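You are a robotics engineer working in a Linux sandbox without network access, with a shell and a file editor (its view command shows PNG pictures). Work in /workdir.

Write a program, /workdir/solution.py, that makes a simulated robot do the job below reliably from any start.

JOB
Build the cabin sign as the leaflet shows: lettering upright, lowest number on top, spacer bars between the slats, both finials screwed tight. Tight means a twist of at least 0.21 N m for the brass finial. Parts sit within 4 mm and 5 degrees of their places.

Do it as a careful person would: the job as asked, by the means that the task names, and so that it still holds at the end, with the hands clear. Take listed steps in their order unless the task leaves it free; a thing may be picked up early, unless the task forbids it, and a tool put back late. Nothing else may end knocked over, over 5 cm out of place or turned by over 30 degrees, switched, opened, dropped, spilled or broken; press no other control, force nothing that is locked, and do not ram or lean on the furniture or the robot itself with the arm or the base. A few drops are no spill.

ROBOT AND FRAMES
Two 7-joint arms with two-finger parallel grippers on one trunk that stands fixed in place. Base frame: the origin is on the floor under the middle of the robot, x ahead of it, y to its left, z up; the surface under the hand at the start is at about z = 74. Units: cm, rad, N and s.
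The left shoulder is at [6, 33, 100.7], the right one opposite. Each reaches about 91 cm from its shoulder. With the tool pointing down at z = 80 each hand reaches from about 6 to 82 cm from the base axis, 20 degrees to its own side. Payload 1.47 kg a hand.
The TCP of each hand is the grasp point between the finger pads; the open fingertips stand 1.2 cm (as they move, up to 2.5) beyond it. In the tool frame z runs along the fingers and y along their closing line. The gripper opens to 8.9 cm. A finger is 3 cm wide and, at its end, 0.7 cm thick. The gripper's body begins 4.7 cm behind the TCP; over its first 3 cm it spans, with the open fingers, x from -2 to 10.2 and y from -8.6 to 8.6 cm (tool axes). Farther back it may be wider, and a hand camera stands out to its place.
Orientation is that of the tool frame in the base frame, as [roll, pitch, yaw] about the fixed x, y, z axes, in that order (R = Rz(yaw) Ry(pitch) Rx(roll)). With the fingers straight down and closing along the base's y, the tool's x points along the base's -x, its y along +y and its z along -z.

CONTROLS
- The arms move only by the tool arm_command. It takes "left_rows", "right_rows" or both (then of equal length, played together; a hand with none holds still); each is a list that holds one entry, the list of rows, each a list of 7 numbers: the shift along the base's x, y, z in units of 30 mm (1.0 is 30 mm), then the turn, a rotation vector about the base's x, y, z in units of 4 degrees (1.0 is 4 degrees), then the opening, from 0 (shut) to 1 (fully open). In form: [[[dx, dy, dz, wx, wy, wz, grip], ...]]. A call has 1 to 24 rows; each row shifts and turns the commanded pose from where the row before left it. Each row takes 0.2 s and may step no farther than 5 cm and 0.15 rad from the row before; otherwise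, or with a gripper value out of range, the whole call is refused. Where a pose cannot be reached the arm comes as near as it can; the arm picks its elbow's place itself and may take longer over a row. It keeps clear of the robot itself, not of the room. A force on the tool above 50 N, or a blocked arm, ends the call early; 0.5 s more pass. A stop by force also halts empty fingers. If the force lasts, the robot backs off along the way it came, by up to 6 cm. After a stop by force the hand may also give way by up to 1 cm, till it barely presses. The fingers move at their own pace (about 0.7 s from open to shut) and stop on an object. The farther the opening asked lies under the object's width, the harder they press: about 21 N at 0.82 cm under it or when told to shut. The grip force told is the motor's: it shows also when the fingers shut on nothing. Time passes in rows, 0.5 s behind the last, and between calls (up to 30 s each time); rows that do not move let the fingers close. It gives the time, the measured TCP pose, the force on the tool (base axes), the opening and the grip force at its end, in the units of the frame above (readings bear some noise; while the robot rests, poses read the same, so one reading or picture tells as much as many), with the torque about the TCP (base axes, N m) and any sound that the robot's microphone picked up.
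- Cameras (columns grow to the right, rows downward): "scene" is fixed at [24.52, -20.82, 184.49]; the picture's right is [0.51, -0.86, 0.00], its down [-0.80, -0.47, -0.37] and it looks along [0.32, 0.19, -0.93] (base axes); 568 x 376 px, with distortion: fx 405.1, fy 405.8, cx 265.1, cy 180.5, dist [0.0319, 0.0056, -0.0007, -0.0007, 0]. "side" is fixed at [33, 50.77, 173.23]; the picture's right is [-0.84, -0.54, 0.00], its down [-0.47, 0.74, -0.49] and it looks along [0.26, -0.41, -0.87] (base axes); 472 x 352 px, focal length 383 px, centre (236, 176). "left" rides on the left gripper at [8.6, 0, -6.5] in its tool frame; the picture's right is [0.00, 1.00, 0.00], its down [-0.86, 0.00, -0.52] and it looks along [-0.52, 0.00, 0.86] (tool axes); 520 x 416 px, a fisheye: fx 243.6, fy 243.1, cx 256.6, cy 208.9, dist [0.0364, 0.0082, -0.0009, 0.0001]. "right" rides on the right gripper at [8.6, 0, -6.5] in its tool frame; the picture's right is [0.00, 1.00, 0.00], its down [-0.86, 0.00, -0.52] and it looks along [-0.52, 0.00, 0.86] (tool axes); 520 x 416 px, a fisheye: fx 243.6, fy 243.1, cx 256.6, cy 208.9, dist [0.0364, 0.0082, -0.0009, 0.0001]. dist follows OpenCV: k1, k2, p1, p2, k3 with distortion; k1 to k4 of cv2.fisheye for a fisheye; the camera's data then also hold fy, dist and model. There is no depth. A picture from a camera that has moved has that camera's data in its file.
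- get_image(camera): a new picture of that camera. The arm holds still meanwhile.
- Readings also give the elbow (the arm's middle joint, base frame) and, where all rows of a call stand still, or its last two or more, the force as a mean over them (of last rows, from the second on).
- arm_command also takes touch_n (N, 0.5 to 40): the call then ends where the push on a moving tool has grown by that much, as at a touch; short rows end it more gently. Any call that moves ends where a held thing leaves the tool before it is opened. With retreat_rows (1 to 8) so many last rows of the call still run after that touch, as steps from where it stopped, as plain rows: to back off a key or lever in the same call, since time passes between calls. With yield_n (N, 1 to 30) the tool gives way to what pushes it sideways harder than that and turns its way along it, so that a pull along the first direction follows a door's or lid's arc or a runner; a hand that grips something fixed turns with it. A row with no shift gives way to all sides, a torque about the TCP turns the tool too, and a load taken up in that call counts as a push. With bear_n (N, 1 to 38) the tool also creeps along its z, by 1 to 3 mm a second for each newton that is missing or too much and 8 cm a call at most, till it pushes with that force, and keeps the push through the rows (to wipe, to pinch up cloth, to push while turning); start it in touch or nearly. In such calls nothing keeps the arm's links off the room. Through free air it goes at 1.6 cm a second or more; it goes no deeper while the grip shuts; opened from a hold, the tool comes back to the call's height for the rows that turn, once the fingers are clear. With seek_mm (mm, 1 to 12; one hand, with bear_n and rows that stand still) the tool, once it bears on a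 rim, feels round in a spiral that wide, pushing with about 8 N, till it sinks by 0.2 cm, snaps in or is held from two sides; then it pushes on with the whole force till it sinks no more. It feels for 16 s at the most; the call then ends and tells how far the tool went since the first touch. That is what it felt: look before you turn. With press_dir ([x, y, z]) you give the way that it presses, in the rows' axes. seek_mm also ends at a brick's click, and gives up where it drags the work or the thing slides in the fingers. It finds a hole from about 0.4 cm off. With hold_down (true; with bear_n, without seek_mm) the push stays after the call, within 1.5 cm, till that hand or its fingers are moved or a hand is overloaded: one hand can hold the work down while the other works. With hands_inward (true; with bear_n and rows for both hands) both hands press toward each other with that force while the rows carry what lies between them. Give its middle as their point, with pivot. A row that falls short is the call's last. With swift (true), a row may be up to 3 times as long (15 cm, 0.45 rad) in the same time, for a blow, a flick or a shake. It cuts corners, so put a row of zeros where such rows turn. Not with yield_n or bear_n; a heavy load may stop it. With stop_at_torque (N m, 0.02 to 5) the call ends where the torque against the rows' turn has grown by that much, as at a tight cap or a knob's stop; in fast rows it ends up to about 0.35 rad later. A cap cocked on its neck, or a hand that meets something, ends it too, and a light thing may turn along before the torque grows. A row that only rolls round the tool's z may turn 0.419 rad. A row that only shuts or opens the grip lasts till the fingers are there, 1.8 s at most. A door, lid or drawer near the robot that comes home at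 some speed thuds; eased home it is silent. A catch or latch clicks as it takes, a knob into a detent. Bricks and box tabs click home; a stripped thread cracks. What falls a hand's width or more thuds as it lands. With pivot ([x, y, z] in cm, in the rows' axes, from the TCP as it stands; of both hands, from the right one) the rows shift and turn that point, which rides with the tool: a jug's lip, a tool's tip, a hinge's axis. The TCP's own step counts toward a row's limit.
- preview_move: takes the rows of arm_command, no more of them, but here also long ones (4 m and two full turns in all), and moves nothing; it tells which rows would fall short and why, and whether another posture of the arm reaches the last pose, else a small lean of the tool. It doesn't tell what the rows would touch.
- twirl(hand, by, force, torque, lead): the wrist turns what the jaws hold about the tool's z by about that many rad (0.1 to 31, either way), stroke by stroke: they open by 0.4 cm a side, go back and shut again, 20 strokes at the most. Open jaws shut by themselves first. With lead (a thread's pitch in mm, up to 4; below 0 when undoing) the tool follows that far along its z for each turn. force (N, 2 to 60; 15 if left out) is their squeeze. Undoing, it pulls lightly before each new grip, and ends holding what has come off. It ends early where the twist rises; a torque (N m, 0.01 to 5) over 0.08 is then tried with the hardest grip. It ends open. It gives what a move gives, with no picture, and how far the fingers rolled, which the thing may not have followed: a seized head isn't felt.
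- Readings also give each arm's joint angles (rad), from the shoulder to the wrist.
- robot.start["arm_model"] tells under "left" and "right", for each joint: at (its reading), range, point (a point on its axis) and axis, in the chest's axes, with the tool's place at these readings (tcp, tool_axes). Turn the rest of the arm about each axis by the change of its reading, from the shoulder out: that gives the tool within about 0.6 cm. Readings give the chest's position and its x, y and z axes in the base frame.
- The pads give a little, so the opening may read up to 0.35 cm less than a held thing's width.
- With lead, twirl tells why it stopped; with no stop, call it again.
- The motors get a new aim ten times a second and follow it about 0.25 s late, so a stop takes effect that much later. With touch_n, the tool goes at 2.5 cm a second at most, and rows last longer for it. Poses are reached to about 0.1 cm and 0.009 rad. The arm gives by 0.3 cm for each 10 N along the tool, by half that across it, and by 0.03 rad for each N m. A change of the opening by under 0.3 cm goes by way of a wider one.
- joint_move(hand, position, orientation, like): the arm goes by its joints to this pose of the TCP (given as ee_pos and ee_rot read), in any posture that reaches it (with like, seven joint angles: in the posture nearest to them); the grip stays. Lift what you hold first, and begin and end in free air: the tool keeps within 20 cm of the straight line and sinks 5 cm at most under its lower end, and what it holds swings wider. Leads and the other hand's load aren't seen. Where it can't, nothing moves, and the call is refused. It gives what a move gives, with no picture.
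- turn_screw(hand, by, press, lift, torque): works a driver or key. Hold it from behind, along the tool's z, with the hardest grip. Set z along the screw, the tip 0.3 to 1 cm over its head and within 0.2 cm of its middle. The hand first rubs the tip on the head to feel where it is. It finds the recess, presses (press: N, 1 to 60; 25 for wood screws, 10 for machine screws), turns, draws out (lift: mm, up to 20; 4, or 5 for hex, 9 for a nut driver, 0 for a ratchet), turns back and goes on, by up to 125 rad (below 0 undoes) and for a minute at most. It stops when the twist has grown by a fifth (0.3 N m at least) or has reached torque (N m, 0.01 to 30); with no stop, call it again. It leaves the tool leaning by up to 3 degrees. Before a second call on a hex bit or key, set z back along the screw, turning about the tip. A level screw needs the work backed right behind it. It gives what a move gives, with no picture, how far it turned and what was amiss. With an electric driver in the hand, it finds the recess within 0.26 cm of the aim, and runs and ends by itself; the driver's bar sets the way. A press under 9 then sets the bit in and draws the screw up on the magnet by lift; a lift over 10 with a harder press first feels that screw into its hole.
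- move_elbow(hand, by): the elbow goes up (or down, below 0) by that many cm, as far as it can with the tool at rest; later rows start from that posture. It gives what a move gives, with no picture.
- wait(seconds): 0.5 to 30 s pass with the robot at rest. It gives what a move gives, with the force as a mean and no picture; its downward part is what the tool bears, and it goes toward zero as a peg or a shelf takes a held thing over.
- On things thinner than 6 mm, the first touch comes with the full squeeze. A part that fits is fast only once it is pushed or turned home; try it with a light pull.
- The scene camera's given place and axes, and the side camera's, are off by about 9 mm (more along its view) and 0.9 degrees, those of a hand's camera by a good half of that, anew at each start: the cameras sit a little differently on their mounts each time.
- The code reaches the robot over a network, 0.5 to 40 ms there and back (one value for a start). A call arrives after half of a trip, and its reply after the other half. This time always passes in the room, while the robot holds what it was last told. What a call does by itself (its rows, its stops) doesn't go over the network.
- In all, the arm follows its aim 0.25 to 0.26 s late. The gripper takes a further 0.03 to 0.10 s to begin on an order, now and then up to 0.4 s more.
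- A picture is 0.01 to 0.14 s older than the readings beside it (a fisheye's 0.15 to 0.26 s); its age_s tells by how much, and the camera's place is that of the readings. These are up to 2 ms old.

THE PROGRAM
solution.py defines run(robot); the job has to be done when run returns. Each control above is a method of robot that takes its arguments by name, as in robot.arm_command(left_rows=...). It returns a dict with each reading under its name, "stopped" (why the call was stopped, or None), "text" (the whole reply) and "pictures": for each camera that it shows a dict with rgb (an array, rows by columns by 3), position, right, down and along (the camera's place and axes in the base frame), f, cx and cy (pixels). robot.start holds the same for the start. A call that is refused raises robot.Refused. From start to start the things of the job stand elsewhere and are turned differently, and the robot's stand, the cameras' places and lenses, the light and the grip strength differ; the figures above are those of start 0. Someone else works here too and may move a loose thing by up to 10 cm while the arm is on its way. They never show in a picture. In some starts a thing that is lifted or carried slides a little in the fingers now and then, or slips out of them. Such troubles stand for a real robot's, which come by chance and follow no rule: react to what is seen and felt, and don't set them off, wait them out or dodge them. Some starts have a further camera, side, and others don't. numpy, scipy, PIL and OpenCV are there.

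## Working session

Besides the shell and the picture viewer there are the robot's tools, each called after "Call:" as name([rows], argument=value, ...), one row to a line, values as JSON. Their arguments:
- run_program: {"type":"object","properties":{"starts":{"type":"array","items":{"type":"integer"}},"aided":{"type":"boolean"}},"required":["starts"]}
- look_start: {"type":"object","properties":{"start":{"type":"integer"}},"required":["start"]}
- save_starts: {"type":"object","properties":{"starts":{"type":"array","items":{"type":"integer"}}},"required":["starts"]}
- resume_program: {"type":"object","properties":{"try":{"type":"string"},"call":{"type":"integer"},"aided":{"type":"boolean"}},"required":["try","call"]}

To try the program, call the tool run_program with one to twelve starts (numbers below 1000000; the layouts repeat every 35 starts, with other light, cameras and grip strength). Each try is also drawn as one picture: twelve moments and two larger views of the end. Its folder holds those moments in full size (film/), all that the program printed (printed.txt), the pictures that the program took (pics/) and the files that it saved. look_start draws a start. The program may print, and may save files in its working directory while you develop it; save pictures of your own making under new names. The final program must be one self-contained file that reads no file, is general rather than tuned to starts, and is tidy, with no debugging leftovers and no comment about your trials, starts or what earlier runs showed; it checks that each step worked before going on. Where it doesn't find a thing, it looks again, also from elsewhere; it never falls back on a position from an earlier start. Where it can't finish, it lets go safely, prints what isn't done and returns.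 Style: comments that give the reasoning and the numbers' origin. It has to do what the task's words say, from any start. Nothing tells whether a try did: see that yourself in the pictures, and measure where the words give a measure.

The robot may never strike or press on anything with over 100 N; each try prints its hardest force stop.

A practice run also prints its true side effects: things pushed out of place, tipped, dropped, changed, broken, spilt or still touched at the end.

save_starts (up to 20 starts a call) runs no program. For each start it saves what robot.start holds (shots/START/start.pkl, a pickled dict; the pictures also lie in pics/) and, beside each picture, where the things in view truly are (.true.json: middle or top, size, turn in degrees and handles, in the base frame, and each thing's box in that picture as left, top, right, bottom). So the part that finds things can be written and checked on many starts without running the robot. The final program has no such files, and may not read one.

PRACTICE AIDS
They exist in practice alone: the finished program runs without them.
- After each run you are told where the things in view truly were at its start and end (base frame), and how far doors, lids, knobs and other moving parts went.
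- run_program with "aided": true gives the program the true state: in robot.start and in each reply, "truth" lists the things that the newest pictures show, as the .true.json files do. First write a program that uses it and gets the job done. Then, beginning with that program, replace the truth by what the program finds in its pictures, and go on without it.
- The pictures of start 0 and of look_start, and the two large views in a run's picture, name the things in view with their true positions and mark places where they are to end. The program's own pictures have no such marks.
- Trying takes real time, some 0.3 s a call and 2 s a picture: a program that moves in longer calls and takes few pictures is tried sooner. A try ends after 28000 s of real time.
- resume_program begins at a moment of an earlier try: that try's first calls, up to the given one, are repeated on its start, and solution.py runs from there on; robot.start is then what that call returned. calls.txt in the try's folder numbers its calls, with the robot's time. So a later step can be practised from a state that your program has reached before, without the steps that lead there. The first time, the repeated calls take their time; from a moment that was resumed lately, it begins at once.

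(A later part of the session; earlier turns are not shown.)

```bash
cd /workdir && cat src/a_geom.py src/c_shapes.py src/e_cell.py
```

```text
"""Builds the cabin sign: two posts into the plinth, the slats from the highest number to the
lowest with a spacer bar between each two, the rail on top, and both finials screwed tight.

The joints leave about a millimetre of play, far less than the cameras' given places are off.
So the hand cameras first find the whole kit by its colours and edges, and are calibrated on it.
Each part is then picked up, passed from hand to hand if its hold doesn't suit its joint,
measured against its mates in the same pictures, felt in, and looked at once more when it has
been let go. Whatever goes otherwise raises Trouble: the hands get clear, the part is sought
anew, and the work goes on from what is seen.
"""
import collections
import contextlib
import functools
import heapq
import itertools
import operator
import re

import cv2
import numpy as np
from scipy import ndimage
from scipy.spatial.transform import Rotation

# --------------------------------------------------------------------------------------
# Poses: 4 x 4 matrices, lengths in cm, angles in rad.
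# --------------------------------------------------------------------------------------
X, Y, Z = np.eye(3)
DEG = np.pi / 180


def norm(v):
    return np.sqrt(np.einsum("...k,...k->...", v, v))


def unit(v):
    v = np.asarray(v, float)
    return v / np.maximum(norm(v), 1e-12)[..., None]


def wrap(angle, period=2 * np.pi):
    return (angle + period / 2) % period - period / 2


def rot(vector):
    return Rotation.from_rotvec(vector).as_matrix()


def rotvec(matrix):
    return Rotation.from_matrix(matrix).as_rotvec()


def pose(point=(0, 0, 0), turn=np.eye(3)):
    T = np.eye(4)
    T[:3, :3], T[:3, 3] = turn, point
    return T


def small_move(step):
    """The pose for a shift and a rotation vector in one array."""
    return pose(step[:3], rot(step[3:]))


def inv(T):
    return pose(-T[:3, :3].T @ T[:3, 3], T[:3, :3].T)


def carry(T, points):
    """Points given in the frame T, in the frame that T is given in."""
    return np.asarray(points, float) @ T[:3, :3].T + T[:3, 3]


def shifted(T, by):
    return pose(T[:3, 3] + by, T[:3, :3])


def axes(z, x):
    """The rotation with this z axis whose x axis is nearest to x."""
    z = unit(z)
    x = unit(x - z * np.dot(x, z))
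    return np.column_stack([x, np.cross(z, x), z])


def heading(angle):
    return np.array([np.cos(angle), np.sin(angle), 0.0])


def apart(A, B):
    """Distance and angle between two poses."""
    return norm(A[:3, 3] - B[:3, 3]), norm(rotvec(A[:3, :3] @ B[:3, :3].T))


def skew(v):
    """Cross-product matrices of an array of vectors."""
    return np.cross(np.eye(3), np.asarray(v)[..., None, :])


# --------------------------------------------------------------------------------------
# The kit. Outer sizes are the kit's; joints and fittings were measured in close pictures.
# --------------------------------------------------------------------------------------
TABLE_Z = 74.0
PLINTH = np.array([34.0, 11.0, 3.6])
SPAN = 13.0  # from the plinth's middle to each mortise, and so to each of the rail's holes
MORTISE = 2.3
POST_WIDTH, POST_HEIGHT = 3.4, 18.2
TENON_WIDTH, TENON_LENGTH = 2.0, 2.2
STUD_RADIUS, STUD_LENGTH = 0.3, 2.2
GROOVE_WIDTH, GROOVE_DEPTH = 1.4, 1.0
SLAT = np.array([24.3, 1.2, 3.6])
SPACER = np.array([24.3, 1.2, 1.2])
RAIL = np.array([31.0, 4.2, 1.2])
RAIL_HOLE_RADIUS = 0.4
BALL_RADIUS, BALL_HEIGHT, FOOT_RADIUS = 1.45, 2.75, 1.27  # of the finial
FINIAL_MIDDLE = (BALL_RADIUS - BALL_HEIGHT) / 2 * Z  # from the middle of its ball
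BOARD = np.array([33.0, 19.0, 0.8])
# Each slat's number and name, and where the name ends. Read from the slat's middle, the number
# runs from -9.3 to -6.25 cm on all of them, and the name begins at -5.4 cm.
SLATS = {"blue": ("18", "WILLOW", 9.1), "red": ("16", "ROWAN", 6.9),
         "black": ("14", "BIRCH", 5.1), "green": ("12", "ALDER", 5.9)}
NUMBER_FROM, NUMBER_TO, NAME_FROM = -9.3, -6.25, -5.4
CORNERS = np.array(list(itertools.product((-1, 1), repeat=3)), float)


class Shape:
    """Boxes (for hiding and colliding) and edges (for fitting to pictures) of one thing."""

    def __init__(self, colour):
        self.colour = colour
        self.boxes, self.samples, self.rods, self.balls = [], [], [], []

    @property
    def half(self):
        return self.boxes[0][1]

    @property
    def long_axis(self):
        return X if self.half[0] > self.half[2] else Z

    def edge(self, a, b, one, other):
        """A straight edge between the faces with these two outward normals."""
        a, b = np.array(a, float), np.array(b, float)
        count = max(3, int(norm(b - a) / (0.8 if norm(b - a) > 6 else 0.25)))
        for share in np.linspace(0, 1, count + 2)[1:-1]:
            self.samples.append((a + share * (b - a), unit(b - a), one, other))

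    def prism(self, outline, bottom, top):
        """The edges of a prism along z. Its outline runs anticlockwise, a hole's clockwise."""
        points = np.array([[x, y, 0.0] for x, y in outline])
        sides = unit(np.cross(np.roll(points, -1, 0) - points, Z))
        for k, (a, b) in enumerate(zip(points, np.roll(points, -1, 0))):
            self.edge(a + top * Z, b + top * Z, sides[k], Z)
            self.edge(a + bottom * Z, b + bottom * Z, sides[k], -Z)
            if np.cross(sides[k - 1], sides[k])[2] > 0.5:
                self.edge(a + bottom * Z, a + top * Z, sides[k - 1], sides[k])

    def block(self, middle, size, colour=None, edges=True):
        middle, half = np.array(middle, float), np.array(size, float) / 2
        self.boxes.append((middle, half, colour or self.colour))
        if edges:
            self.prism(rectangle(middle, half), middle[2] - half[2], middle[2] + half[2])
        return self

    def ring(self, middle, radius, face, hole):
        for angle in np.arange(16) * np.pi / 8:
            out = heading(angle)
            self.samples.append((middle + radius * out, np.cross(Z, out), face,
                                 -out if hole else out))

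    def outline(self, eye):
        """The edge points that face an eye at this place in the shape's frame: their
        places, their edges' directions, and the ways out of the solid."""
        self.samples = np.reshape(self.samples, (-1, 4, 3))
        point, along, one, other = self.samples.transpose(1, 0, 2)
        sight = unit(eye - point)
        a, b = (one * sight).sum(1), (other * sight).sum(1)
        keep = np.maximum(a, b) > 0.02
        groups = [(point[keep], along[keep], unit(one + other)[keep])]
        for middle, radius in self.rods:
            out = unit(np.cross(Z, eye - middle)) * [[1], [-1]]
            groups.append((middle + radius * out, np.array([Z, Z]), out))
        for middle, radius in self.balls:
            frame = axes(eye - middle, np.array([0.3, 0.5, 0.1]))
            out = np.array([heading(a) for a in np.arange(32) * np.pi / 16]) @ frame.T
            sine = min(radius / norm(eye - middle), 0.9)
            rim = middle + radius * (np.sqrt(1 - sine ** 2) * out + sine * frame[:, 2])
            groups.append((rim, np.cross(frame[:, 2], out), out))
        return [np.concatenate(column) for column in zip(*groups)]


def rectangle(middle, half):
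    return [(middle[0] + i * half[0], middle[1] + j * half[1])
            for i, j in ((1, 1), (-1, 1), (-1, -1), (1, -1))]


def plinth_shape():
    shape = Shape("wood").block((0, 0, 0), PLINTH)
    for end in (-SPAN, SPAN):
        hole = rectangle((end, 0), (MORTISE / 2, MORTISE / 2))
        shape.prism(hole[::-1], -PLINTH[2] / 2, PLINTH[2] / 2)
    return shape


def post_shape():
    """Origin in the middle of the body, z towards the stud, x out of the groove."""
    w, h, g = POST_WIDTH / 2, POST_HEIGHT / 2, GROOVE_WIDTH / 2
    shape = Shape("wood").block((0, 0, 0), (2 * w, 2 * w, 2 * h), edges=False)
    floor = w - GROOVE_DEPTH
    shape.prism(rectangle((0, 0), (w, w)) + [(w, -g), (floor, -g), (floor, g), (w, g)], -h, h)
    shape.block((0, 0, -h - TENON_LENGTH / 2), (TENON_WIDTH, TENON_WIDTH, TENON_LENGTH))
    shape.block((0, 0, h + STUD_LENGTH / 2), (0.42, 0.42, STUD_LENGTH), "steel", edges=False)
    shape.rods = [((h + z) * Z, STUD_RADIUS) for z in np.linspace(0.3, STUD_LENGTH - 0.3, 6)]
    return shape


def rail_shape():
    shape = Shape("wood").block((0, 0, 0), RAIL)
    for end, side in itertools.product((-SPAN, SPAN), (-1, 1)):
        shape.ring(end * X + side * RAIL[2] / 2 * Z, RAIL_HOLE_RADIUS, side * Z, hole=True)
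    return shape


def finial_shape():
    """Origin in the middle of the ball, the threaded foot, 1 cm high, towards -z."""
    shape = Shape("brass").block((0, 0, 0), (1.65, 1.65, 1.65), edges=False)
    shape.block((0, 0, 0.5 - BALL_HEIGHT), (1.7, 1.7, 1.0), edges=False)
    shape.balls = [(np.zeros(3), BALL_RADIUS)]
    shape.rods = [((z - BALL_HEIGHT) * Z, FOOT_RADIUS) for z in (0.2, 0.5, 0.8)]
    shape.ring(-BALL_HEIGHT * Z, FOOT_RADIUS, -Z, hole=False)
    return shape


def stud_shape():
    """The end of a post's stud that stands out of the rail, origin at its tip."""
    shape = Shape("steel").block((0, 0, -0.5), (0.4, 0.4, 0.9), edges=False)
    shape.rods = [(-z * Z, STUD_RADIUS) for z in np.linspace(0.1, 0.65, 8)]
    return shape


def slat_board_shape():
    """x towards the block with the two sockets, which is the end far from the robot."""
    shape = Shape("board").block((0, 0, 0), BOARD)
    shape.block((13.2, 0, 1.5), (4.6, 17.0, 2.2), "pine")
    return shape


def spacer_board_shape():
    shape = Shape("board").block((0, 0, 0), BOARD)
    for x in (-11.0, 4.2):
        shape.block((x, 0.5, 0.8), (0.9, 17.0, 0.8), "pine")
    return shape


SHAPES = {"plinth": plinth_shape(), "post": post_shape(), "rail": rail_shape(),
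          "finial": finial_shape(), "stud": stud_shape(),
          "spacer": Shape("cream").block((0, 0, 0), SPACER),
          "slat board": slat_board_shape(), "spacer board": spacer_board_shape(),
          **{colour: Shape(colour).block((0, 0, 0), SLAT) for colour in SLATS}}


class Boxes:
    """Boxes in the base frame, each a pose and its half sizes."""

    def __init__(self, boxes):
        poses = np.reshape([T for T, _ in boxes], (-1, 4, 4))
        self.half = np.reshape([half for _, half in boxes], (-1, 1, 3))
        self.turn = poses[:, :3, :3]
        self.middle = poses[:, None, :3, 3]

    def distance(self, points):
        """Signed distance from each point to the nearest box."""
        beyond = np.abs((points - self.middle) @ self.turn) - self.half
        outside = np.maximum(beyond, 0)
        distance = np.sqrt(np.einsum("bpk,bpk->bp", outside, outside))
        inside = np.maximum(np.maximum(beyond[..., 0], beyond[..., 1]), beyond[..., 2])
        return (distance + np.minimum(inside, 0)).min(0, initial=99.0)

    def meet(self, eye, ways):
        """How many times its way each ray from the eye goes before it meets a box (slab test)."""
        nearest = np.full(len(ways), 1e3)
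        for turn, middle, half in zip(self.turn, self.middle, self.half):
            slowness = 1 / (turn.T @ ways.T + 1e-12)
            mid, spread = ((middle - eye) @ turn).T * slowness, half.T * np.abs(slowness)
            enter, leave = (mid - spread).max(0), (mid + spread).min(0)
            np.minimum(nearest, enter, out=nearest, where=(enter < leave) & (leave > 0))
        return nearest


def box_between(low, high):
    low, high = np.array(low, float), np.array(high, float)
    return pose((low + high) / 2), np.abs(high - low) / 2


def skin(box, step):
    """Points all over a box's surface, at most this far apart."""
    T, half = box
    ticks = [np.linspace(-1, 1, int(np.ceil(2 * h / step)) + 1) for h in half]
    grid = np.array(list(itertools.product(*ticks)))
    return carry(T, grid[np.abs(grid).max(1) == 1] * half)


@functools.lru_cache(None)
def skin_of(kind, step):
    shape, sphere = SHAPES[kind], unit(skin((np.eye(4), np.ones(3)), 1.0))
    return np.vstack([skin((pose(middle), half), step) for middle, half, _ in shape.boxes]
                     + [middle + radius * sphere for middle, radius in shape.balls])


class Thing:
    """A part or a board, and where it is believed to be: in the base frame, or in the tool
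    frame of the arm that holds it."""

    def __init__(self, kind, T, level=False):
        self.kind, self.shape = kind, SHAPES[kind]
        self.local, self.holder = T, None
        self.level = level  # it rests level on the table or on another level thing
        self.sure = False  # it has been seen well enough to plan a hold on it
        self.built = False  # it sits in its place in the sign
        self.missed = 0  # how often a hand has failed to get hold of it
        self.setbacks = 0  # how often a step has failed with it in its present hold
        self.laid_at = []  # where it has been set down on the table
        self.watched_from = []  # the directions from which it was seen on its way into a joint
        self.grooves = np.zeros(4)  # what earlier pictures said for each face of a post
        self.tenon_seen = False  # they showed which end of it is which

    def __str__(self):
        return f"slat {SLATS[self.kind][0]}" if self.kind in SLATS else self.kind

    @property
    def T(self):
        return self.holder.tool @ self.local if self.holder else self.local

    @property
    def corners(self):
        return carry(self.T, CORNERS * self.shape.half)

    def move(self, step):
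        self.local = self.local @ small_move(step)

    def pass_to(self, holder):
        self.local = inv(holder.tool) @ self.T if holder else self.T
        if self.holder:
            self.holder.held = None
        if holder:
            holder.held = self
        self.holder, self.level, self.setbacks = holder, False, 0

    def boxes(self, T=None):
        T = self.T if T is None else T
        return [(T @ pose(middle), half) for middle, half, _ in self.shape.boxes]

    def skin(self, T=None, step=1.3):
        return carry(self.T if T is None else T, skin_of(self.kind, step))

# --------------------------------------------------------------------------------------
# The work cell: what stands where, and how an arm gets about without touching it.
# --------------------------------------------------------------------------------------
# The bench's furniture in cm from the point midway between the two boards, a few cm larger
# than it measures, since the boards lie up to 2 cm off their usual spots.
TABLE_FRONT, TABLE_BACK, TABLE_HALF_WIDTH = -20.0, 58.0, 59.0
FURNITURE = [((TABLE_FRONT - 4, -63, TABLE_Z - 6), (62, 63, TABLE_Z)),  # table top
             ((31, -46, 104), (62, 14, 140)),  # wall shelf with its brackets and basket
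             ((27, -75, 148), (62, 45, 190)),  # upper shelf
             ((57, -90, 60), (70, 90, 190)),  # wall
             ((-90, -100, 40), (12, -61.5, 190))]  # rack; the elbow needs all the room here
# The plate that both arms stand on, and the pole between them, in the base frame.
ROBOT_BODY = [((-20, -48, 60), (15, 48, 76)), ((-12, -5, 74), (2, 5, 190))]


def pointing_down(point, yaw=0.0):
    return pose(point, axes(-Z, heading(yaw)))


class Cell:
    def __init__(self, robot):
        self.robot = robot
        self.left, self.right = self.arms = [Arm(robot, "left"), Arm(robot, "right")]
        self.left.other, self.right.other = self.right, self.left
        self.things = []
        self.middle = None
        # Until the bench has been seen, keep above anything on it, and go no farther towards the
        # rack than the elbow's housing is already, or is with the elbow straight up.
        rack = (-40, -90, 40), (75, min(robot.start["right_elbow"][1] - 14, -51), 190)
        self.room = [box_between(*ends) for ends in (*ROBOT_BODY, rack)]
        self.unseen = [box_between((18, -70, 60), (110, 75, TABLE_Z + 22.6))]

    def furnish(self, slat_board, spacer_board):
        """Places the furniture and the leaflet, once the boards' poses are known."""
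        self.middle = (slat_board[:3, 3] + spacer_board[:3, 3]) / 2 * [1, 1, 0]
        del self.room[len(ROBOT_BODY):]
        self.room += [box_between(self.middle + low, self.middle + high) for low, high in FURNITURE]
        # The leaflet, 42 cm wide and 30 cm long, leans back by 29 degrees from a line 19 to
        # 22 cm behind the spacer board's middle.
        foot = pose(spacer_board[:3, 3] * [1, 1, 0] + [18.0, 0, TABLE_Z], rot(29 * DEG * Y))
        self.room.append((foot @ pose((4, 0, 14)), np.array([4, 24.5, 17.5])))

    def trim_leaflet(self, thing):
        """The leaflet's box is up to 5 cm larger than the leaflet. A part that has rolled into
        that margin shows where the leaflet is not."""
        T, half = self.room[-1]
        points, ways = carry(inv(T), thing.skin()), np.array([X, Y, -Y])
        cuts = (points @ ways.T).max(0) + np.abs(ways) @ half
        if (np.abs(points) < half).all(1).any() and cuts.min() < 5:
            move = cuts.min() / 2 * ways[cuts.argmin()]
            self.room[-1] = T @ pose(move), half - np.abs(move)

    def named(self, kind, built=None):
        return [thing for thing in self.things
                if thing.kind == kind and built in (None, thing.built)]

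    @property
    def plinth(self):
        return self.named("plinth")[0]

    @property
    def front(self):
        return self.middle[0] + TABLE_FRONT

    @property
    def loose(self):
        """The parts that lie about."""
        return [thing for thing in self.things
                if thing.kind not in HEAVY and not thing.built and not thing.holder]

    def sign_box(self, half_width):
        """The room above the plinth that the sign takes."""
        half = np.array([SPAN + POST_WIDTH / 2, half_width, (POST_HEIGHT + STUD_LENGTH) / 2])
        return self.plinth.T @ pose((PLINTH[2] / 2 + half[2]) * Z), half

    def besides(self, thing):
        return [other for other in self.things if other is not thing]

    def obstacles(self, without=(), extra=()):
        """Everything but the arms, the things in the hands and those named. A post's stud is
        thickened, or it would slip between the points that stand for the hand."""
        skip = [*without, self.left.held, self.right.held]
        boxes = [(T, np.maximum(half, 0.8 * (thing.kind == "post")))
                 for thing in self.things if thing not in skip for T, half in thing.boxes()]
        return Boxes(self.room + self.unseen + boxes + list(extra))

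    @staticmethod
    def bulk(arm):
        return arm.boxes() + (arm.held.boxes() if arm.held else [])

    @staticmethod
    def way_is_free(arm, a, b, obstacles):
        """Checks the straight way in joint space. It has to keep 2 cm off things, less only
        near an end that is closer than that itself."""
        # No joint moves any point of hand or load faster than these radii.
        travel = np.abs(b - a) @ [70, 70, 35, 55, 35, 40, 17]
        postures = np.linspace(a, b, int(travel / 4) + 3)
        load = arm.load()
        first, last = arm.clearance(postures[[0, -1]], obstacles, arm.gap, load)
        gone = np.linspace(0, travel, len(postures))
        needed = np.minimum(2.0, np.minimum(first + 0.04 * gone, last + 0.04 * gone[::-1]) - 0.3)
        order = sorted(range(1, len(postures) - 1), key=lambda k: (k % 8 != 4, k % 2))
        return all(arm.clearance(postures[k], obstacles, arm.gap, load)[0] >= needed[k]
                   for k in order)

    def route(self, arm, goal, obstacles, detours=0):
        """Postures that lead to the posture goal: the shortest free path over a few raised
        and drawn-in versions of its ends and so many random postures, most of them near the
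        beginning (Dijkstra, checking edges only when they are due)."""
        share, spread = RANDOM.random((2, detours, 1))
        q = RANDOM.normal(arm.q + share ** 3 * (goal - arm.q), spread * [1, 1, 0, 1, 1, 1, 1] / 2)
        nodes = [arm.q, goal, *q[(arm.chain.room(q) > 0.1) & ~arm.chain.stretched(q)]]
        for q in (arm.q, goal, (arm.q + goal) / 2):
            T = arm.chain.forward(q)[0][0]
            inward = unit((arm.chain.shoulder + 30 * X - T[:3, 3]) * [1, 1, 0])
            moves = [up * Z + back * inward for up, back in
                     ((7, 0), (15, 0), (26, 0), (8, 8), (18, 10), (28, 16), (5, 20))]
            moves += [-10 * T[:3, 2], 12 * inward - 10 * T[:3, 2], 4 * Z - 14 * X]
            raised, good = arm.chain.solve([shifted(T, move) for move in moves], q)
            nodes += list(raised[good & (arm.chain.room(raised) > 0.03)])
            nodes.append(np.array([wrap(q[0] + q[2]) / 2, -0.5, 0, 1.9, 0, 1.7, q[6]]))
        roomy = arm.clearance(np.array(nodes), obstacles, arm.gap, arm.load()) > 2.0
        roomy[:2] = True
        # A load is kept over the table if that can be done.
        overboard = arm.chain.forward(nodes)[0][:, 0, 3] < (self.front + 8 if arm.held else -99)
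        shunned = overboard | arm.chain.cramped(np.array(nodes))
        queue, done = [(0.0, [0])], set()
        while queue:
            cost, path = heapq.heappop(queue)
            here = path[-1]
            if here in done or (here and not self.way_is_free(arm, nodes[path[-2]], nodes[here],
                                                               obstacles)):
                continue
            if here == 1:
                return [nodes[k] for k in path[1:]]
            done.add(here)
            for k in np.flatnonzero(roomy):
                step = 1 + norm(nodes[k] - nodes[here]) + 5 * shunned[k]
                heapq.heappush(queue, (cost + step, path + [k]))
        return None

    def travel(self, arm, goal, q, sweep=()):
        """Takes the tool to the pose goal in the posture q. If the other arm is in the way of
        that, or of the postures in sweep that are to follow, it is parked first, and if the two
        are entangled, both are."""
        for yielding in (None, arm.other, arm, arm.other):
            if yielding is arm or (yielding and not yielding.held):
                with contextlib.suppress(NoWay):
                    self.park(yielding)
            other = self.bulk(arm.other)
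            room = arm.clearance(np.array([q, *sweep]), Boxes(other), arm.gap, arm.load()).min()
            path = (room > (0.5 if yielding else 1.5)
                    and self.route(arm, q, self.obstacles(extra=other)))
            if path:
                return self.follow(arm, path, goal)
        raise NoWay(f"no free way for the {arm.side} arm")

    @staticmethod
    def follow(arm, path, goal):
        """joint_move refuses ways that stray 20 cm from the straight line or sag 5 cm, so
        legs that come near that are halved, and so are long legs that it refuses anyway. Short
        ones that it refuses are played as rows."""
        path = list(path)
        while path:
            tools = arm.chain.forward(np.linspace(arm.q, path[0], 9))[0]
            points = tools[:, :3, 3]
            strays = norm(points - np.linspace(points[0], points[-1], 9)).max()
            sags = min(points[0, 2], points[-1, 2]) - points[:, 2].min()
            if strays < 14 and sags < 3 and arm.swing(path[0], tools[-1] if path[1:] else goal):
                path.pop(0)
            elif norm(path[0] - arm.q) > 0.3:
                path.insert(0, (arm.q + path[0]) / 2)
            else:
                print("   by rows", arm.q, path[0])
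                arm.correct(tools[-1] if path[1:] else goal)
                if norm(path.pop(0) - arm.q) > 0.6:
                    raise NoWay(f"the {arm.side} arm cannot go the way that was planned")

    def park(self, arm):
        """Draws a hand back to its own side, high above the table. This is also how an arm
        gets out of a tight spot, so it is worth the long search for detours."""
        obstacles = self.obstacles(extra=self.bulk(arm.other))
        side = np.sign(arm.chain.shoulder[1])
        spots = (30, 48), (30, 42), (28, 36), (27, 34), (26, 31)
        for detours, (x, y) in itertools.product((0, 100), spots):
            goal = pointing_down((x, side * y, 114))
            q = arm.chain.solve(goal)[0][0]
            if arm.clearance(q, obstacles, FULL_GAP, arm.load())[0] > 2.5:
                if apart(arm.tool, goal)[0] < 1:
                    return
                path = self.route(arm, q, obstacles, detours)
                if path:
                    return self.follow(arm, path, goal)
        raise NoWay(f"the {arm.side} arm cannot draw back")

    def park_both(self):
        for arm in self.arms * 2:  # one arm may have to make way for the other
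            with contextlib.suppress(Trouble):
                self.park(arm)
```

```bash
cd /workdir && cat src/h_find.py
```

```text
# --------------------------------------------------------------------------------------
# Finding a thing from nothing: by its colour in several pictures, then by its edges.
# --------------------------------------------------------------------------------------
RANDOM = np.random.default_rng(0)
# A board is covered by what lies on it, so it is sought as all of these together.
COVERED = {"slat board": ("board", "pine", "red", "green", "blue"),
           "spacer board": ("board", "pine", "cream", "brass")}
HEAVY = ("plinth", *COVERED)  # these always lie flat on the table


class Region:
    """Where a thing is sought: between two corners, but not in the furniture, and not in pixels
    that show one of the decoys. Both are lists of boxes."""

    def __init__(self, low, high, furniture=(), decoys=()):
        self.low, self.high = low, high
        self.furniture, self.decoys = Boxes(furniture), Boxes(decoys)

    def holds(self, points):
        # The furniture's boxes have a margin, and a part on the table may have rolled into it.
        margin = np.where(points[:, 2] < TABLE_Z + 2, 2.5, 0.5)
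        return (((points[:, :2] > self.low) & (points[:, :2] < self.high)).all(1)
                & (self.furniture.distance(points) > -margin))

    def misleads(self, view):
        depth = view.depth(self.decoys)
        return (depth < 500) & (view.eye[2] + depth * (view.camera.rays @ view.T[2, :3]) > TABLE_Z)


class Hull:
    """Tells how likely points in space are inside something of a colour: such points have
    that colour in every picture. Pixels that show known things of the colour don't count."""

    def __init__(self, kind, views, known, region):
        colours = COVERED.get(kind, [SHAPES[kind].colour])
        alike = [thing for thing in known if kind in COVERED or thing.shape.colour in colours]
        self.views, self.region, self.maps = views, region, []
        for view in views:
            fresh = (view.free > 60) & (view.depth(view.boxes(alike, 0.3)) > 500)
            fresh = cv2.resize(np.float32(fresh & ~region.misleads(view)), view.camera.size)
            chance = sum(view.chance[colour] for colour in colours)
            if kind in SLATS:  # with its cream lettering
                chance += view.chance["cream"] * np.minimum(4 * cv2.blur(chance, (15, 15)), 1)
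            self.maps.append(np.dstack([fresh * chance, fresh]))

    def __call__(self, points):
        total = sum(sample(both, view.project(points)) for view, both in zip(self.views, self.maps))
        return (total[..., 0] / np.maximum(total[..., 1] + 0.2, 2)) ** 2

    def seeds(self, heights, radius):
        """Likely points on the rays of pixels of the colour, at these heights, but for those
        amid a patch wider than the radius."""
        points = []
        for view, both in zip(self.views, self.maps):
            rays = view.camera.rays @ view.T[:3, :3].T
            coloured = cv2.resize(both[..., 0], view.free.shape[::-1]) > 0.5
            rays = rays[coloured & (rays[..., 2] < -0.2)]
            if len(rays):
                rays = RANDOM.choice(rays, len(heights))
                points += list(view.eye + rays * ((heights - view.eye[2]) / rays[:, 2])[:, None])
        points = np.reshape(points, (-1, 3))
        points = points[self.region.holds(points)]
        points = points[self(points) > 0.3]
        around = radius * np.array([heading(k * np.pi / 3) for k in range(6)])
        return points[self(points) - self(points[:, None] + around).mean(1) > 0.25]


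def probes(kind):
    """For a thing lying along x: points inside it, beside it and beyond its ends."""
    length, width = np.sort(SHAPES[kind].half)[:0:-1]
    if kind in SLATS:
        width = 1.2  # between standing and lying flat
    xs = np.linspace(-1, 1, 11) * max(length - 0.5, 0.5)
    rows = np.linspace(-1, 1, 3) * (width - 0.8) if width > 1.5 else [0]
    return (np.array([(x, y, 0) for x in xs for y in rows]),
            np.array([(x, side * (width + 1.3), 0) for x in xs[1::2] for side in (-1, 1)]),
            np.array([(end * (length + 1.2), y, 0) for end in (-1, 1) for y in rows]))


def candidates(kind, hull, count):
    """The best few places for a thing, as poses with x along it: lines through pairs of
    likely points, bred for a few generations."""
    flat = kind in HEAVY
    half = np.sort(SHAPES[kind].half)
    lowest = TABLE_Z + half[0]
    seeds = hull.seeds(lowest + (0 if flat else 22) * RANDOM.random(2500) ** 3, half[1] + 3)
    if len(seeds) < 2:
        return []
    a, b = RANDOM.choice(seeds, 80000), RANDOM.choice(seeds, 80000)
    fitting = np.flatnonzero((norm(a - b) > 0.8 * half[2]) & (norm(a - b) < 2 * half[2]))[:2500]
    lines = np.stack([(a + b) / 2, unit(a - b)], 1)[fitting]
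    inside, beside, beyond = probes(kind)
    spots = np.vstack([inside, beside, beyond])
    worth = np.concatenate([np.full(len(group), share / len(group))
                            for group, share in ((inside, 1), (beside, -0.8), (beyond, -0.25))])
    for spread in (1.5, 1.2, 0.9, 0.6, 0.4, 0.25, 0.15, 0):
        middle, along = lines[:, None, 0], lines[:, None, 1]
        across = unit(np.cross(Z + 0.01 * X, along))
        score = hull(middle + spots[:, :1] * along + spots[:, 1:2] * across) @ worth
        score -= np.maximum(lowest - 0.3 - middle[:, 0, 2] + half[2] * np.abs(along[:, 0, 2]), 0)
        best = []
        while len(best) < (3 * count if spread > 0.5 else count) and score.max(initial=-1) > 0.1:
            best.append(lines[score.argmax()])
            off = lines[:, 0] - best[-1][0]
            score[(norm(np.cross(off, best[-1][1])) < half[1] + 0.7) & (norm(off) < half[2] / 2 + 2)
                  & (half[2] * norm(np.cross(lines[:, 1], best[-1][1])) < 4)] = -1
        if not best or not spread:
            return [pose(middle, axes(np.cross(along, np.cross(Z + 0.01 * X, along)), along))
                    for middle, along in best]
        noise = RANDOM.normal(0, spread, (len(best), 30, 2, 3)) * [1, 1, 0 if flat else 0.7]
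        noise[:, 0], noise[:, :, 1] = 0, noise[:, :, 1] / half[2]
        noise *= RANDOM.random((len(best), 30, 2, 1))
        lines = np.array(best)[:, None] + noise
        lines[:, 1:, 0] += lines[:, 1:, 1] * RANDOM.normal(0, spread, (len(best), 29, 1))
        lines = lines.reshape(-1, 2, 3)
        lines[:, 1] = unit(lines[:, 1])


def attitudes(kind, T):
    """The ways in which a thing may lie along a candidate's line."""
    def turned(*vectors):
        return [T @ pose(turn=rot(np.multiply(vector, DEG))) for vector in vectors]

    if kind == "post":
        return [U @ pose(end * 0.5 * X, rot(end * 90 * DEG * Y))
                for U in turned(0 * X, 30 * X, 60 * X) for end in (-1, 1)]
    if kind == "finial":
        lying = [pose(T[:3, 3], axes(heading(k * np.pi / 4), Z)) for k in range(8)]
        return [pose(T[:3, 3])] + lying
    if kind in SLATS:
        return turned(0 * X, 90 * X, 60 * X, 120 * X)
    return turned(*{"plinth": [0 * X], "spacer": [0 * X], "rail": [0 * X, 25 * X, -25 * X, 90 * X]}
                  .get(kind, [0 * Z, 180 * Z]))


def colouring(board, views, known):
    """What a board's colours add to its merit: its pine pieces should show. The two boards have
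    the same outline, so the first is told by the slats, whose paint covers 40 % of it."""
    def share(colours, points):
        return np.mean([sum(sample(view.chance[colour], view.project(carry(board.T, points)))
                            for colour in colours) for view in views])

    pine = share(["pine"], [middle + half * (0, y, 1) for middle, half, _ in board.shape.boxes[1:]
                            for y in np.linspace(-0.9, 0.9, 13)])
    paint = share(["red", "green", "blue"], np.mgrid[-14:15:2, -8:9, 2:3].reshape(3, -1).T)
    return pine / 2 - (0 if known else 2 * max(0.25 - paint, 0))


def best_views(T, views, count=4):
    """The pictures that show the most of a place, from the nearest."""
    spots = carry(T, 6 * CORNERS)
    return sorted(views, key=lambda view:
                  -view.sees(spots)[1].mean() / norm(view.eye - T[:3, 3]))[:count]


def surface(thing):
    """Points all over a thing, but for the tenon of a post that stands in a mortise."""
    points = skin_of(thing.kind, 0.6)
    if thing.kind == "post" and thing.T[2, 2] > 0.95:
        points = points[points[:, 2] > -POST_HEIGHT / 2 - 0.1]
    return carry(thing.T, points)


def footing(thing, known):
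    """The gap between a thing and what is nearest to it; below 0 it has sunk in."""
    points = surface(thing)
    boxes = Boxes([box for other in known for box in other.boxes()])
    return min(points[:, 2].min() - TABLE_Z, boxes.distance(points).min())


def balanced(thing, known):
    """Whether a level thing is borne on all sides of its middle."""
    points = surface(thing)
    gaps = Boxes([box for other in known for box in other.boxes()]).distance(points)
    heights = points[:, 2] - TABLE_Z
    borne = (np.minimum(gaps, heights) < 0.1) & (heights < heights.min() + 0.1)
    feet = carry(inv(thing.T), points[borne])[:, np.abs(thing.T[2, :3]) < 0.5]
    return (feet > -0.3).any(0).all() and (feet < 0.3).any(0).all()


def laid_level(thing, known):
    """A copy of a thing that rests level on the nearest surface that can bear it, or None."""
    R = thing.T[:3, :3]
    k = np.abs(R[2]).argmax()
    tilt = np.cross(R[:, k] * np.sign(R[2, k]), Z)
    if norm(tilt) > 0.45 or (thing.kind == "finial" and R[2, 2] < 0.7):
        return None
    copy = Thing(thing.kind, pose(thing.T[:3, 3], rot(unit(tilt) * np.arcsin(norm(tilt))) @ R))
    copy.level, start, bottom = True, copy.T, surface(copy)[:, 2].min()
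    tops = {round(T[2, 3] + np.abs(T[2, :3]) @ half, 2) for other in known
            for T, half in other.boxes() if other.level and thing.kind not in HEAVY}
    for top in sorted({TABLE_Z, *tops}, key=lambda z: abs(z - bottom)):
        copy.local = shifted(start, (top - bottom) * Z)
        if thing.kind in HEAVY or (abs(top - bottom) < 1.5 and footing(copy, known) > -0.2
                                   and balanced(copy, known)):
            return copy
    return None


def assess(kind, T, views, known):
    """Fits a thing from a first guess, freely and resting level. Returns the better outcome:
    its merit and the thing."""
    thing, outcomes = Thing(kind, T), []
    if kind not in HEAVY:
        fit([thing], views, known, (7, 4, 2.5))
        gap = footing(thing, known)
        # Things neither sink nor hover, and seldom lean.
        doubt = 0.08 + 0.5 * max(-0.3 - gap, 0) + 0.1 * np.clip(gap - 0.3, 0, 1)
        outcomes.append((support(thing, views, known) - doubt, thing))
    thing = laid_level(thing, known)
    if thing:
        fit([thing], views, known, (7, 4, 2.5) if kind in HEAVY else (4, 2.5))
        colours = colouring(thing, views, known) if kind in COVERED else 0
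        outcomes.append((support(thing, views, known) + colours, thing))
    return max(outcomes, key=operator.itemgetter(0))


def find(kind, views, known, region, least=0.3):
    """The best supported thing of a kind in a region, or None."""
    tried = [(least, None)]
    for T in candidates(kind, Hull(kind, views, known, region), 4):
        tried += [assess(kind, U, best_views(T, views), known) for U in attitudes(kind, T)]
        merit, thing = max(tried, key=operator.itemgetter(0))
        if merit > 0.6:
            break
    # A fit may have caught on a wrong edge; it is shaken a few times unless it is plainly right.
    for k in range(14):
        merit, thing = max(tried, key=operator.itemgetter(0))
        if thing is None or merit > 0.72:
            break
        half = thing.shape.half
        shake = RANDOM.normal(0, np.r_[0.4 + 0.1 * half, 1.0 / norm(half * (1 - np.eye(3)))])
        shake *= stiffness(thing) < 1e3
        if kind == "post" and k % 5 == 0:  # end for end, with its wood in the same place
            shake = np.r_[-TENON_LENGTH * Z, np.pi * X]
        T = thing.T @ pose(shake[:3], rot(shake[3:]))
        tried.append(assess(kind, T, best_views(thing.T, views), known))
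    DEBUG.append((kind, np.round([m for m, _ in tried], 2)))
    return max(tried, key=operator.itemgetter(0))[1]


def face_samples(view, thing, points, normal, known):
    """The brightness at points on one face of a thing, and for each a weight: 0 where it is
    hidden, and the more the more squarely and closely the face is seen."""
    T = view.place_of(thing)
    spots = carry(T, points + 0.05 * normal).reshape(-1, 3)
    uv, shown = view.sees(spots)
    shown &= view.boxes({thing, *known}).meet(view.eye, spots - view.eye) > 1
    facing = np.maximum(unit(view.eye - spots) @ T[:3, :3] @ normal - 0.3, 0)
    weight = shown * facing * 40 / np.maximum(norm(view.eye - spots), 20)
    return sample(view.brightness, uv).reshape(points.shape[:-1]), weight.reshape(points.shape[:-1])


def groove_signs(post, views, known):
    """For the post's four faces: how much darker the middle strip is than the two beside it
    (as a logarithm), and how well the face has been seen."""
    darker, seen = np.zeros(4), np.zeros(4)
    strips = np.array([-1.3, -1.0, -0.45, -0.15, 0.15, 0.45, 1.0, 1.3])
    points = np.array([[(POST_WIDTH / 2, y, z) for y in strips] for z in np.linspace(-8, 8, 17)])
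    for view, k in itertools.product(views, range(4)):
        turn = rot(k * 90 * DEG * Z)
        light, weight = face_samples(view, post, points @ turn.T, turn[:, 0], known)
        weight = weight.min(1) / len(points)
        beside = np.minimum(light[:, :2].mean(1), light[:, 6:].mean(1))
        darker[k] += weight @ (beside - light[:, 2:6].mean(1))
        seen[k] += weight.sum()
    return darker / (seen + 0.01), seen


def tenon_sense(post, views, known):
    """Above 0 if wood shows where a post's tenon should be and none round its stud, below 0 if
    it is the other way round. Of the spots that have no other wood behind them, 70 % or more
    look wooden on a tenon, and hardly any round a stud."""
    corners = np.array(list(itertools.product((-0.75, 0.75), (-0.75, 0.75), (0.7, 1.3, 1.9))))
    others = [other for other in known if other is not post]
    wooden = [other for other in others if other.shape.colour in ("wood", "board")]
    wood, seen = np.zeros(2), np.zeros(2)
    for view, (k, end) in itertools.product(views, enumerate((-1, 1))):
        T = view.place_of(post)
        spots = carry(T, end * (corners + POST_HEIGHT / 2 * Z))
        (uv, shown), rays = view.sees(spots), spots - view.eye
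        shown &= ((view.boxes(others).meet(view.eye, rays) > 1)
                  & (view.boxes(wooden).meet(view.eye, rays) > 99)
                  & (Boxes([(T, post.shape.half + 0.15)]).meet(view.eye, rays) > 99)
                  & (np.abs(unit(np.cross(rays, T[:3, 2])) @ (view.eye - T[:3, 3])) > 0.5))
        wood[k] += (sample(view.chance["wood"], uv)[shown] - 0.3).sum()
        seen[k] += shown.sum()
    return (wood / np.maximum(seen, 10)) @ (1, -1)


@functools.lru_cache(None)
def lettering(kind):
    """About how the middle 22 by 3 cm of a slat's face look, at 10 pixels to the cm."""
    face = np.zeros((31, 221), np.float32)
    number, name, name_to = SLATS[kind]
    for word, *ends in ((number, NUMBER_FROM, NUMBER_TO), (name, NAME_FROM, name_to)):
        ink = np.zeros((100, 500), np.uint8)
        cv2.putText(ink, word, (10, 80), cv2.FONT_HERSHEY_TRIPLEX, 2, 255, 4)
        x, y, width, height = cv2.boundingRect(ink)
        left, right = (round(110 + 10 * end) for end in ends)
        face[3:26, left:right] = cv2.resize(ink[y:y + height, x:x + width], (right - left, 23),
                                            interpolation=cv2.INTER_AREA)
    return blur(face, 1.5) - blur(face, 12)


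def text_sense(slat, views, known):
    """How much better a slat's faces correlate with its lettering upright than upside down.
    That is 0.2 to 0.5 the one way or the other wherever enough of a face shows."""
    z, x = np.mgrid[1.5:-1.5:31j, -11:11:221j]
    points, text = np.dstack([x, np.full_like(x, -SLAT[1] / 2), z]), lettering(slat.kind)
    better = seen = 0.0
    for view, side in itertools.product(views, (1, -1)):
        light, weight = face_samples(view, slat, points * [side, side, 1], -side * Y, known)
        if (weight[5:25] > 0).mean() > 0.4:
            light = np.clip(light - blur(light * weight, 12) / (blur(weight, 12) + 1e-6), -1, 1)
            face = np.float32(light * weight)
            upright, upturned = (cv2.matchTemplate(face, way[3:-3, 6:-6], cv2.TM_CCORR).max()
                                 for way in (text, np.flip(text)))
            scale = np.sqrt((light ** 2 * weight).sum() * (text ** 2 * weight).sum()) + 1e-6
            better += weight.mean() * (upright - upturned) / scale
            seen += weight.mean()
    return better / (seen + 0.03)


def orient(thing, views, known):
    """Settles what an outline leaves open: a post's ends and its grooved face, and a slat's
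    upper edge. Returns whether the pictures show it."""
    if thing.kind == "post":
        sense = tenon_sense(thing, views, known)
        if sense < (-0.3 if thing.sure else -0.06):
            thing.local = thing.local @ pose(turn=rot(np.pi * X))
            thing.grooves = thing.grooves[[0, 3, 2, 1]]
        thing.tenon_seen = abs(sense) > 0.12 or (thing.tenon_seen and thing.sure)
        # Grooves measure 0.14 or more, plain faces under 0.03.
        darker, seen = groove_signs(thing, views, known)
        evidence = (darker - 0.08) * np.minimum(seen, 0.2)
        thing.grooves = np.where(seen > 0.1, evidence, thing.grooves * thing.sure)
        if not thing.sure or evidence.max() > max(evidence[0], 0) + 0.008 or evidence[0] < -0.008:
            face = (evidence + 0.1 * thing.grooves).argmax()
            thing.local = thing.local @ pose(turn=rot(face * 90 * DEG * Z))
            thing.grooves = np.roll(thing.grooves, -face)
        DEBUG.append(("groove", darker, seen, "tenon", round(sense, 2)))
        return thing.tenon_seen and (evidence.max() > 0.008 or (evidence < -0.008).sum() == 3)
    if thing.kind in SLATS:
        sense = text_sense(thing, views, known)
        DEBUG.append(("text", sense))
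        if sense < (-0.25 if thing.sure else -0.12):
            thing.local = thing.local @ pose(turn=rot(np.pi * X))
        return abs(sense) > 0.12
    return True


def track(thing, views, known):
    """Fits a thing anew from where it is believed to be. Returns whether it is there."""
    def judged(T, reaches=(), handicap=0):
        """The evidence for a pose, the pose, and the mean marks of all edges and of the ends.
        Chance edges get marks of about 0.2."""
        thing.local = T
        if reaches:
            fit([thing], views, known, reaches)
        marks, _, at_end = edge_marks(thing, views, known)
        return ((marks - 0.2).sum() - handicap, thing.local, marks.sum() / (len(marks) + 4),
                (marks[at_end].sum() + 1) / (at_end.sum() + 2))

    before, evidence = thing.local, operator.itemgetter(0)
    best = judged(before, (4, 2.5, 1.5))
    DEBUG.append(("track", thing.kind, np.round([best[0], *best[2:]], 2)))
    if min(best[2:]) < 0.5:
        best = max(best, judged(before, (14, 9, 5, 2.5, 1.5), 3), key=evidence)
    if best[3] < 0.25 and not thing.built and thing.kind != "finial":
        # The sides of a bar fit just as well when it has been moved along its length.
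        slid = max((judged(best[1] @ pose(s * thing.shape.long_axis), (4,))
                    for s in np.linspace(-10, 10, 26)), key=evidence)
        best = max(best, judged(slid[1], (2.5, 1.5), 6), key=evidence)
    DEBUG.append(("   ->", np.round([best[0], *best[2:]], 2), np.round(apart(before, best[1]), 3)))
    thing.local = best[1] if best[2] > 0.3 else before
    return best[2] > 0.3


def spot_stud(stud, rail, views):
    """Moves a stud to where the pictures show a grey strip on the wood, near the rail's hole."""
    holes = carry(rail.T, [SPAN * X, -SPAN * X])
    holes[:, 2] = stud.T[2, 3]
    moves = np.mgrid[-0.8:0.8:21j, -0.8:0.8:21j, :1].reshape(3, -1).T
    tips, score = holes[norm(holes - stud.T[:3, 3]).argmin()] + moves, -2 * norm(moves)
    for view in views:
        side = 0.55 * unit(np.cross(Z, view.eye - stud.T[:3, 3]))
        strips = (0, 2), (side, -1), (-side, -1)
        for down, (aside, worth) in itertools.product((0.1, 0.6), strips):
            uv, shown = view.sees(tips + aside - down * Z)
            score += worth * sample(view.chance["steel"], uv) * (shown.mean() > 0.5)
    stud.local = pose(tips[score.argmax()])
```

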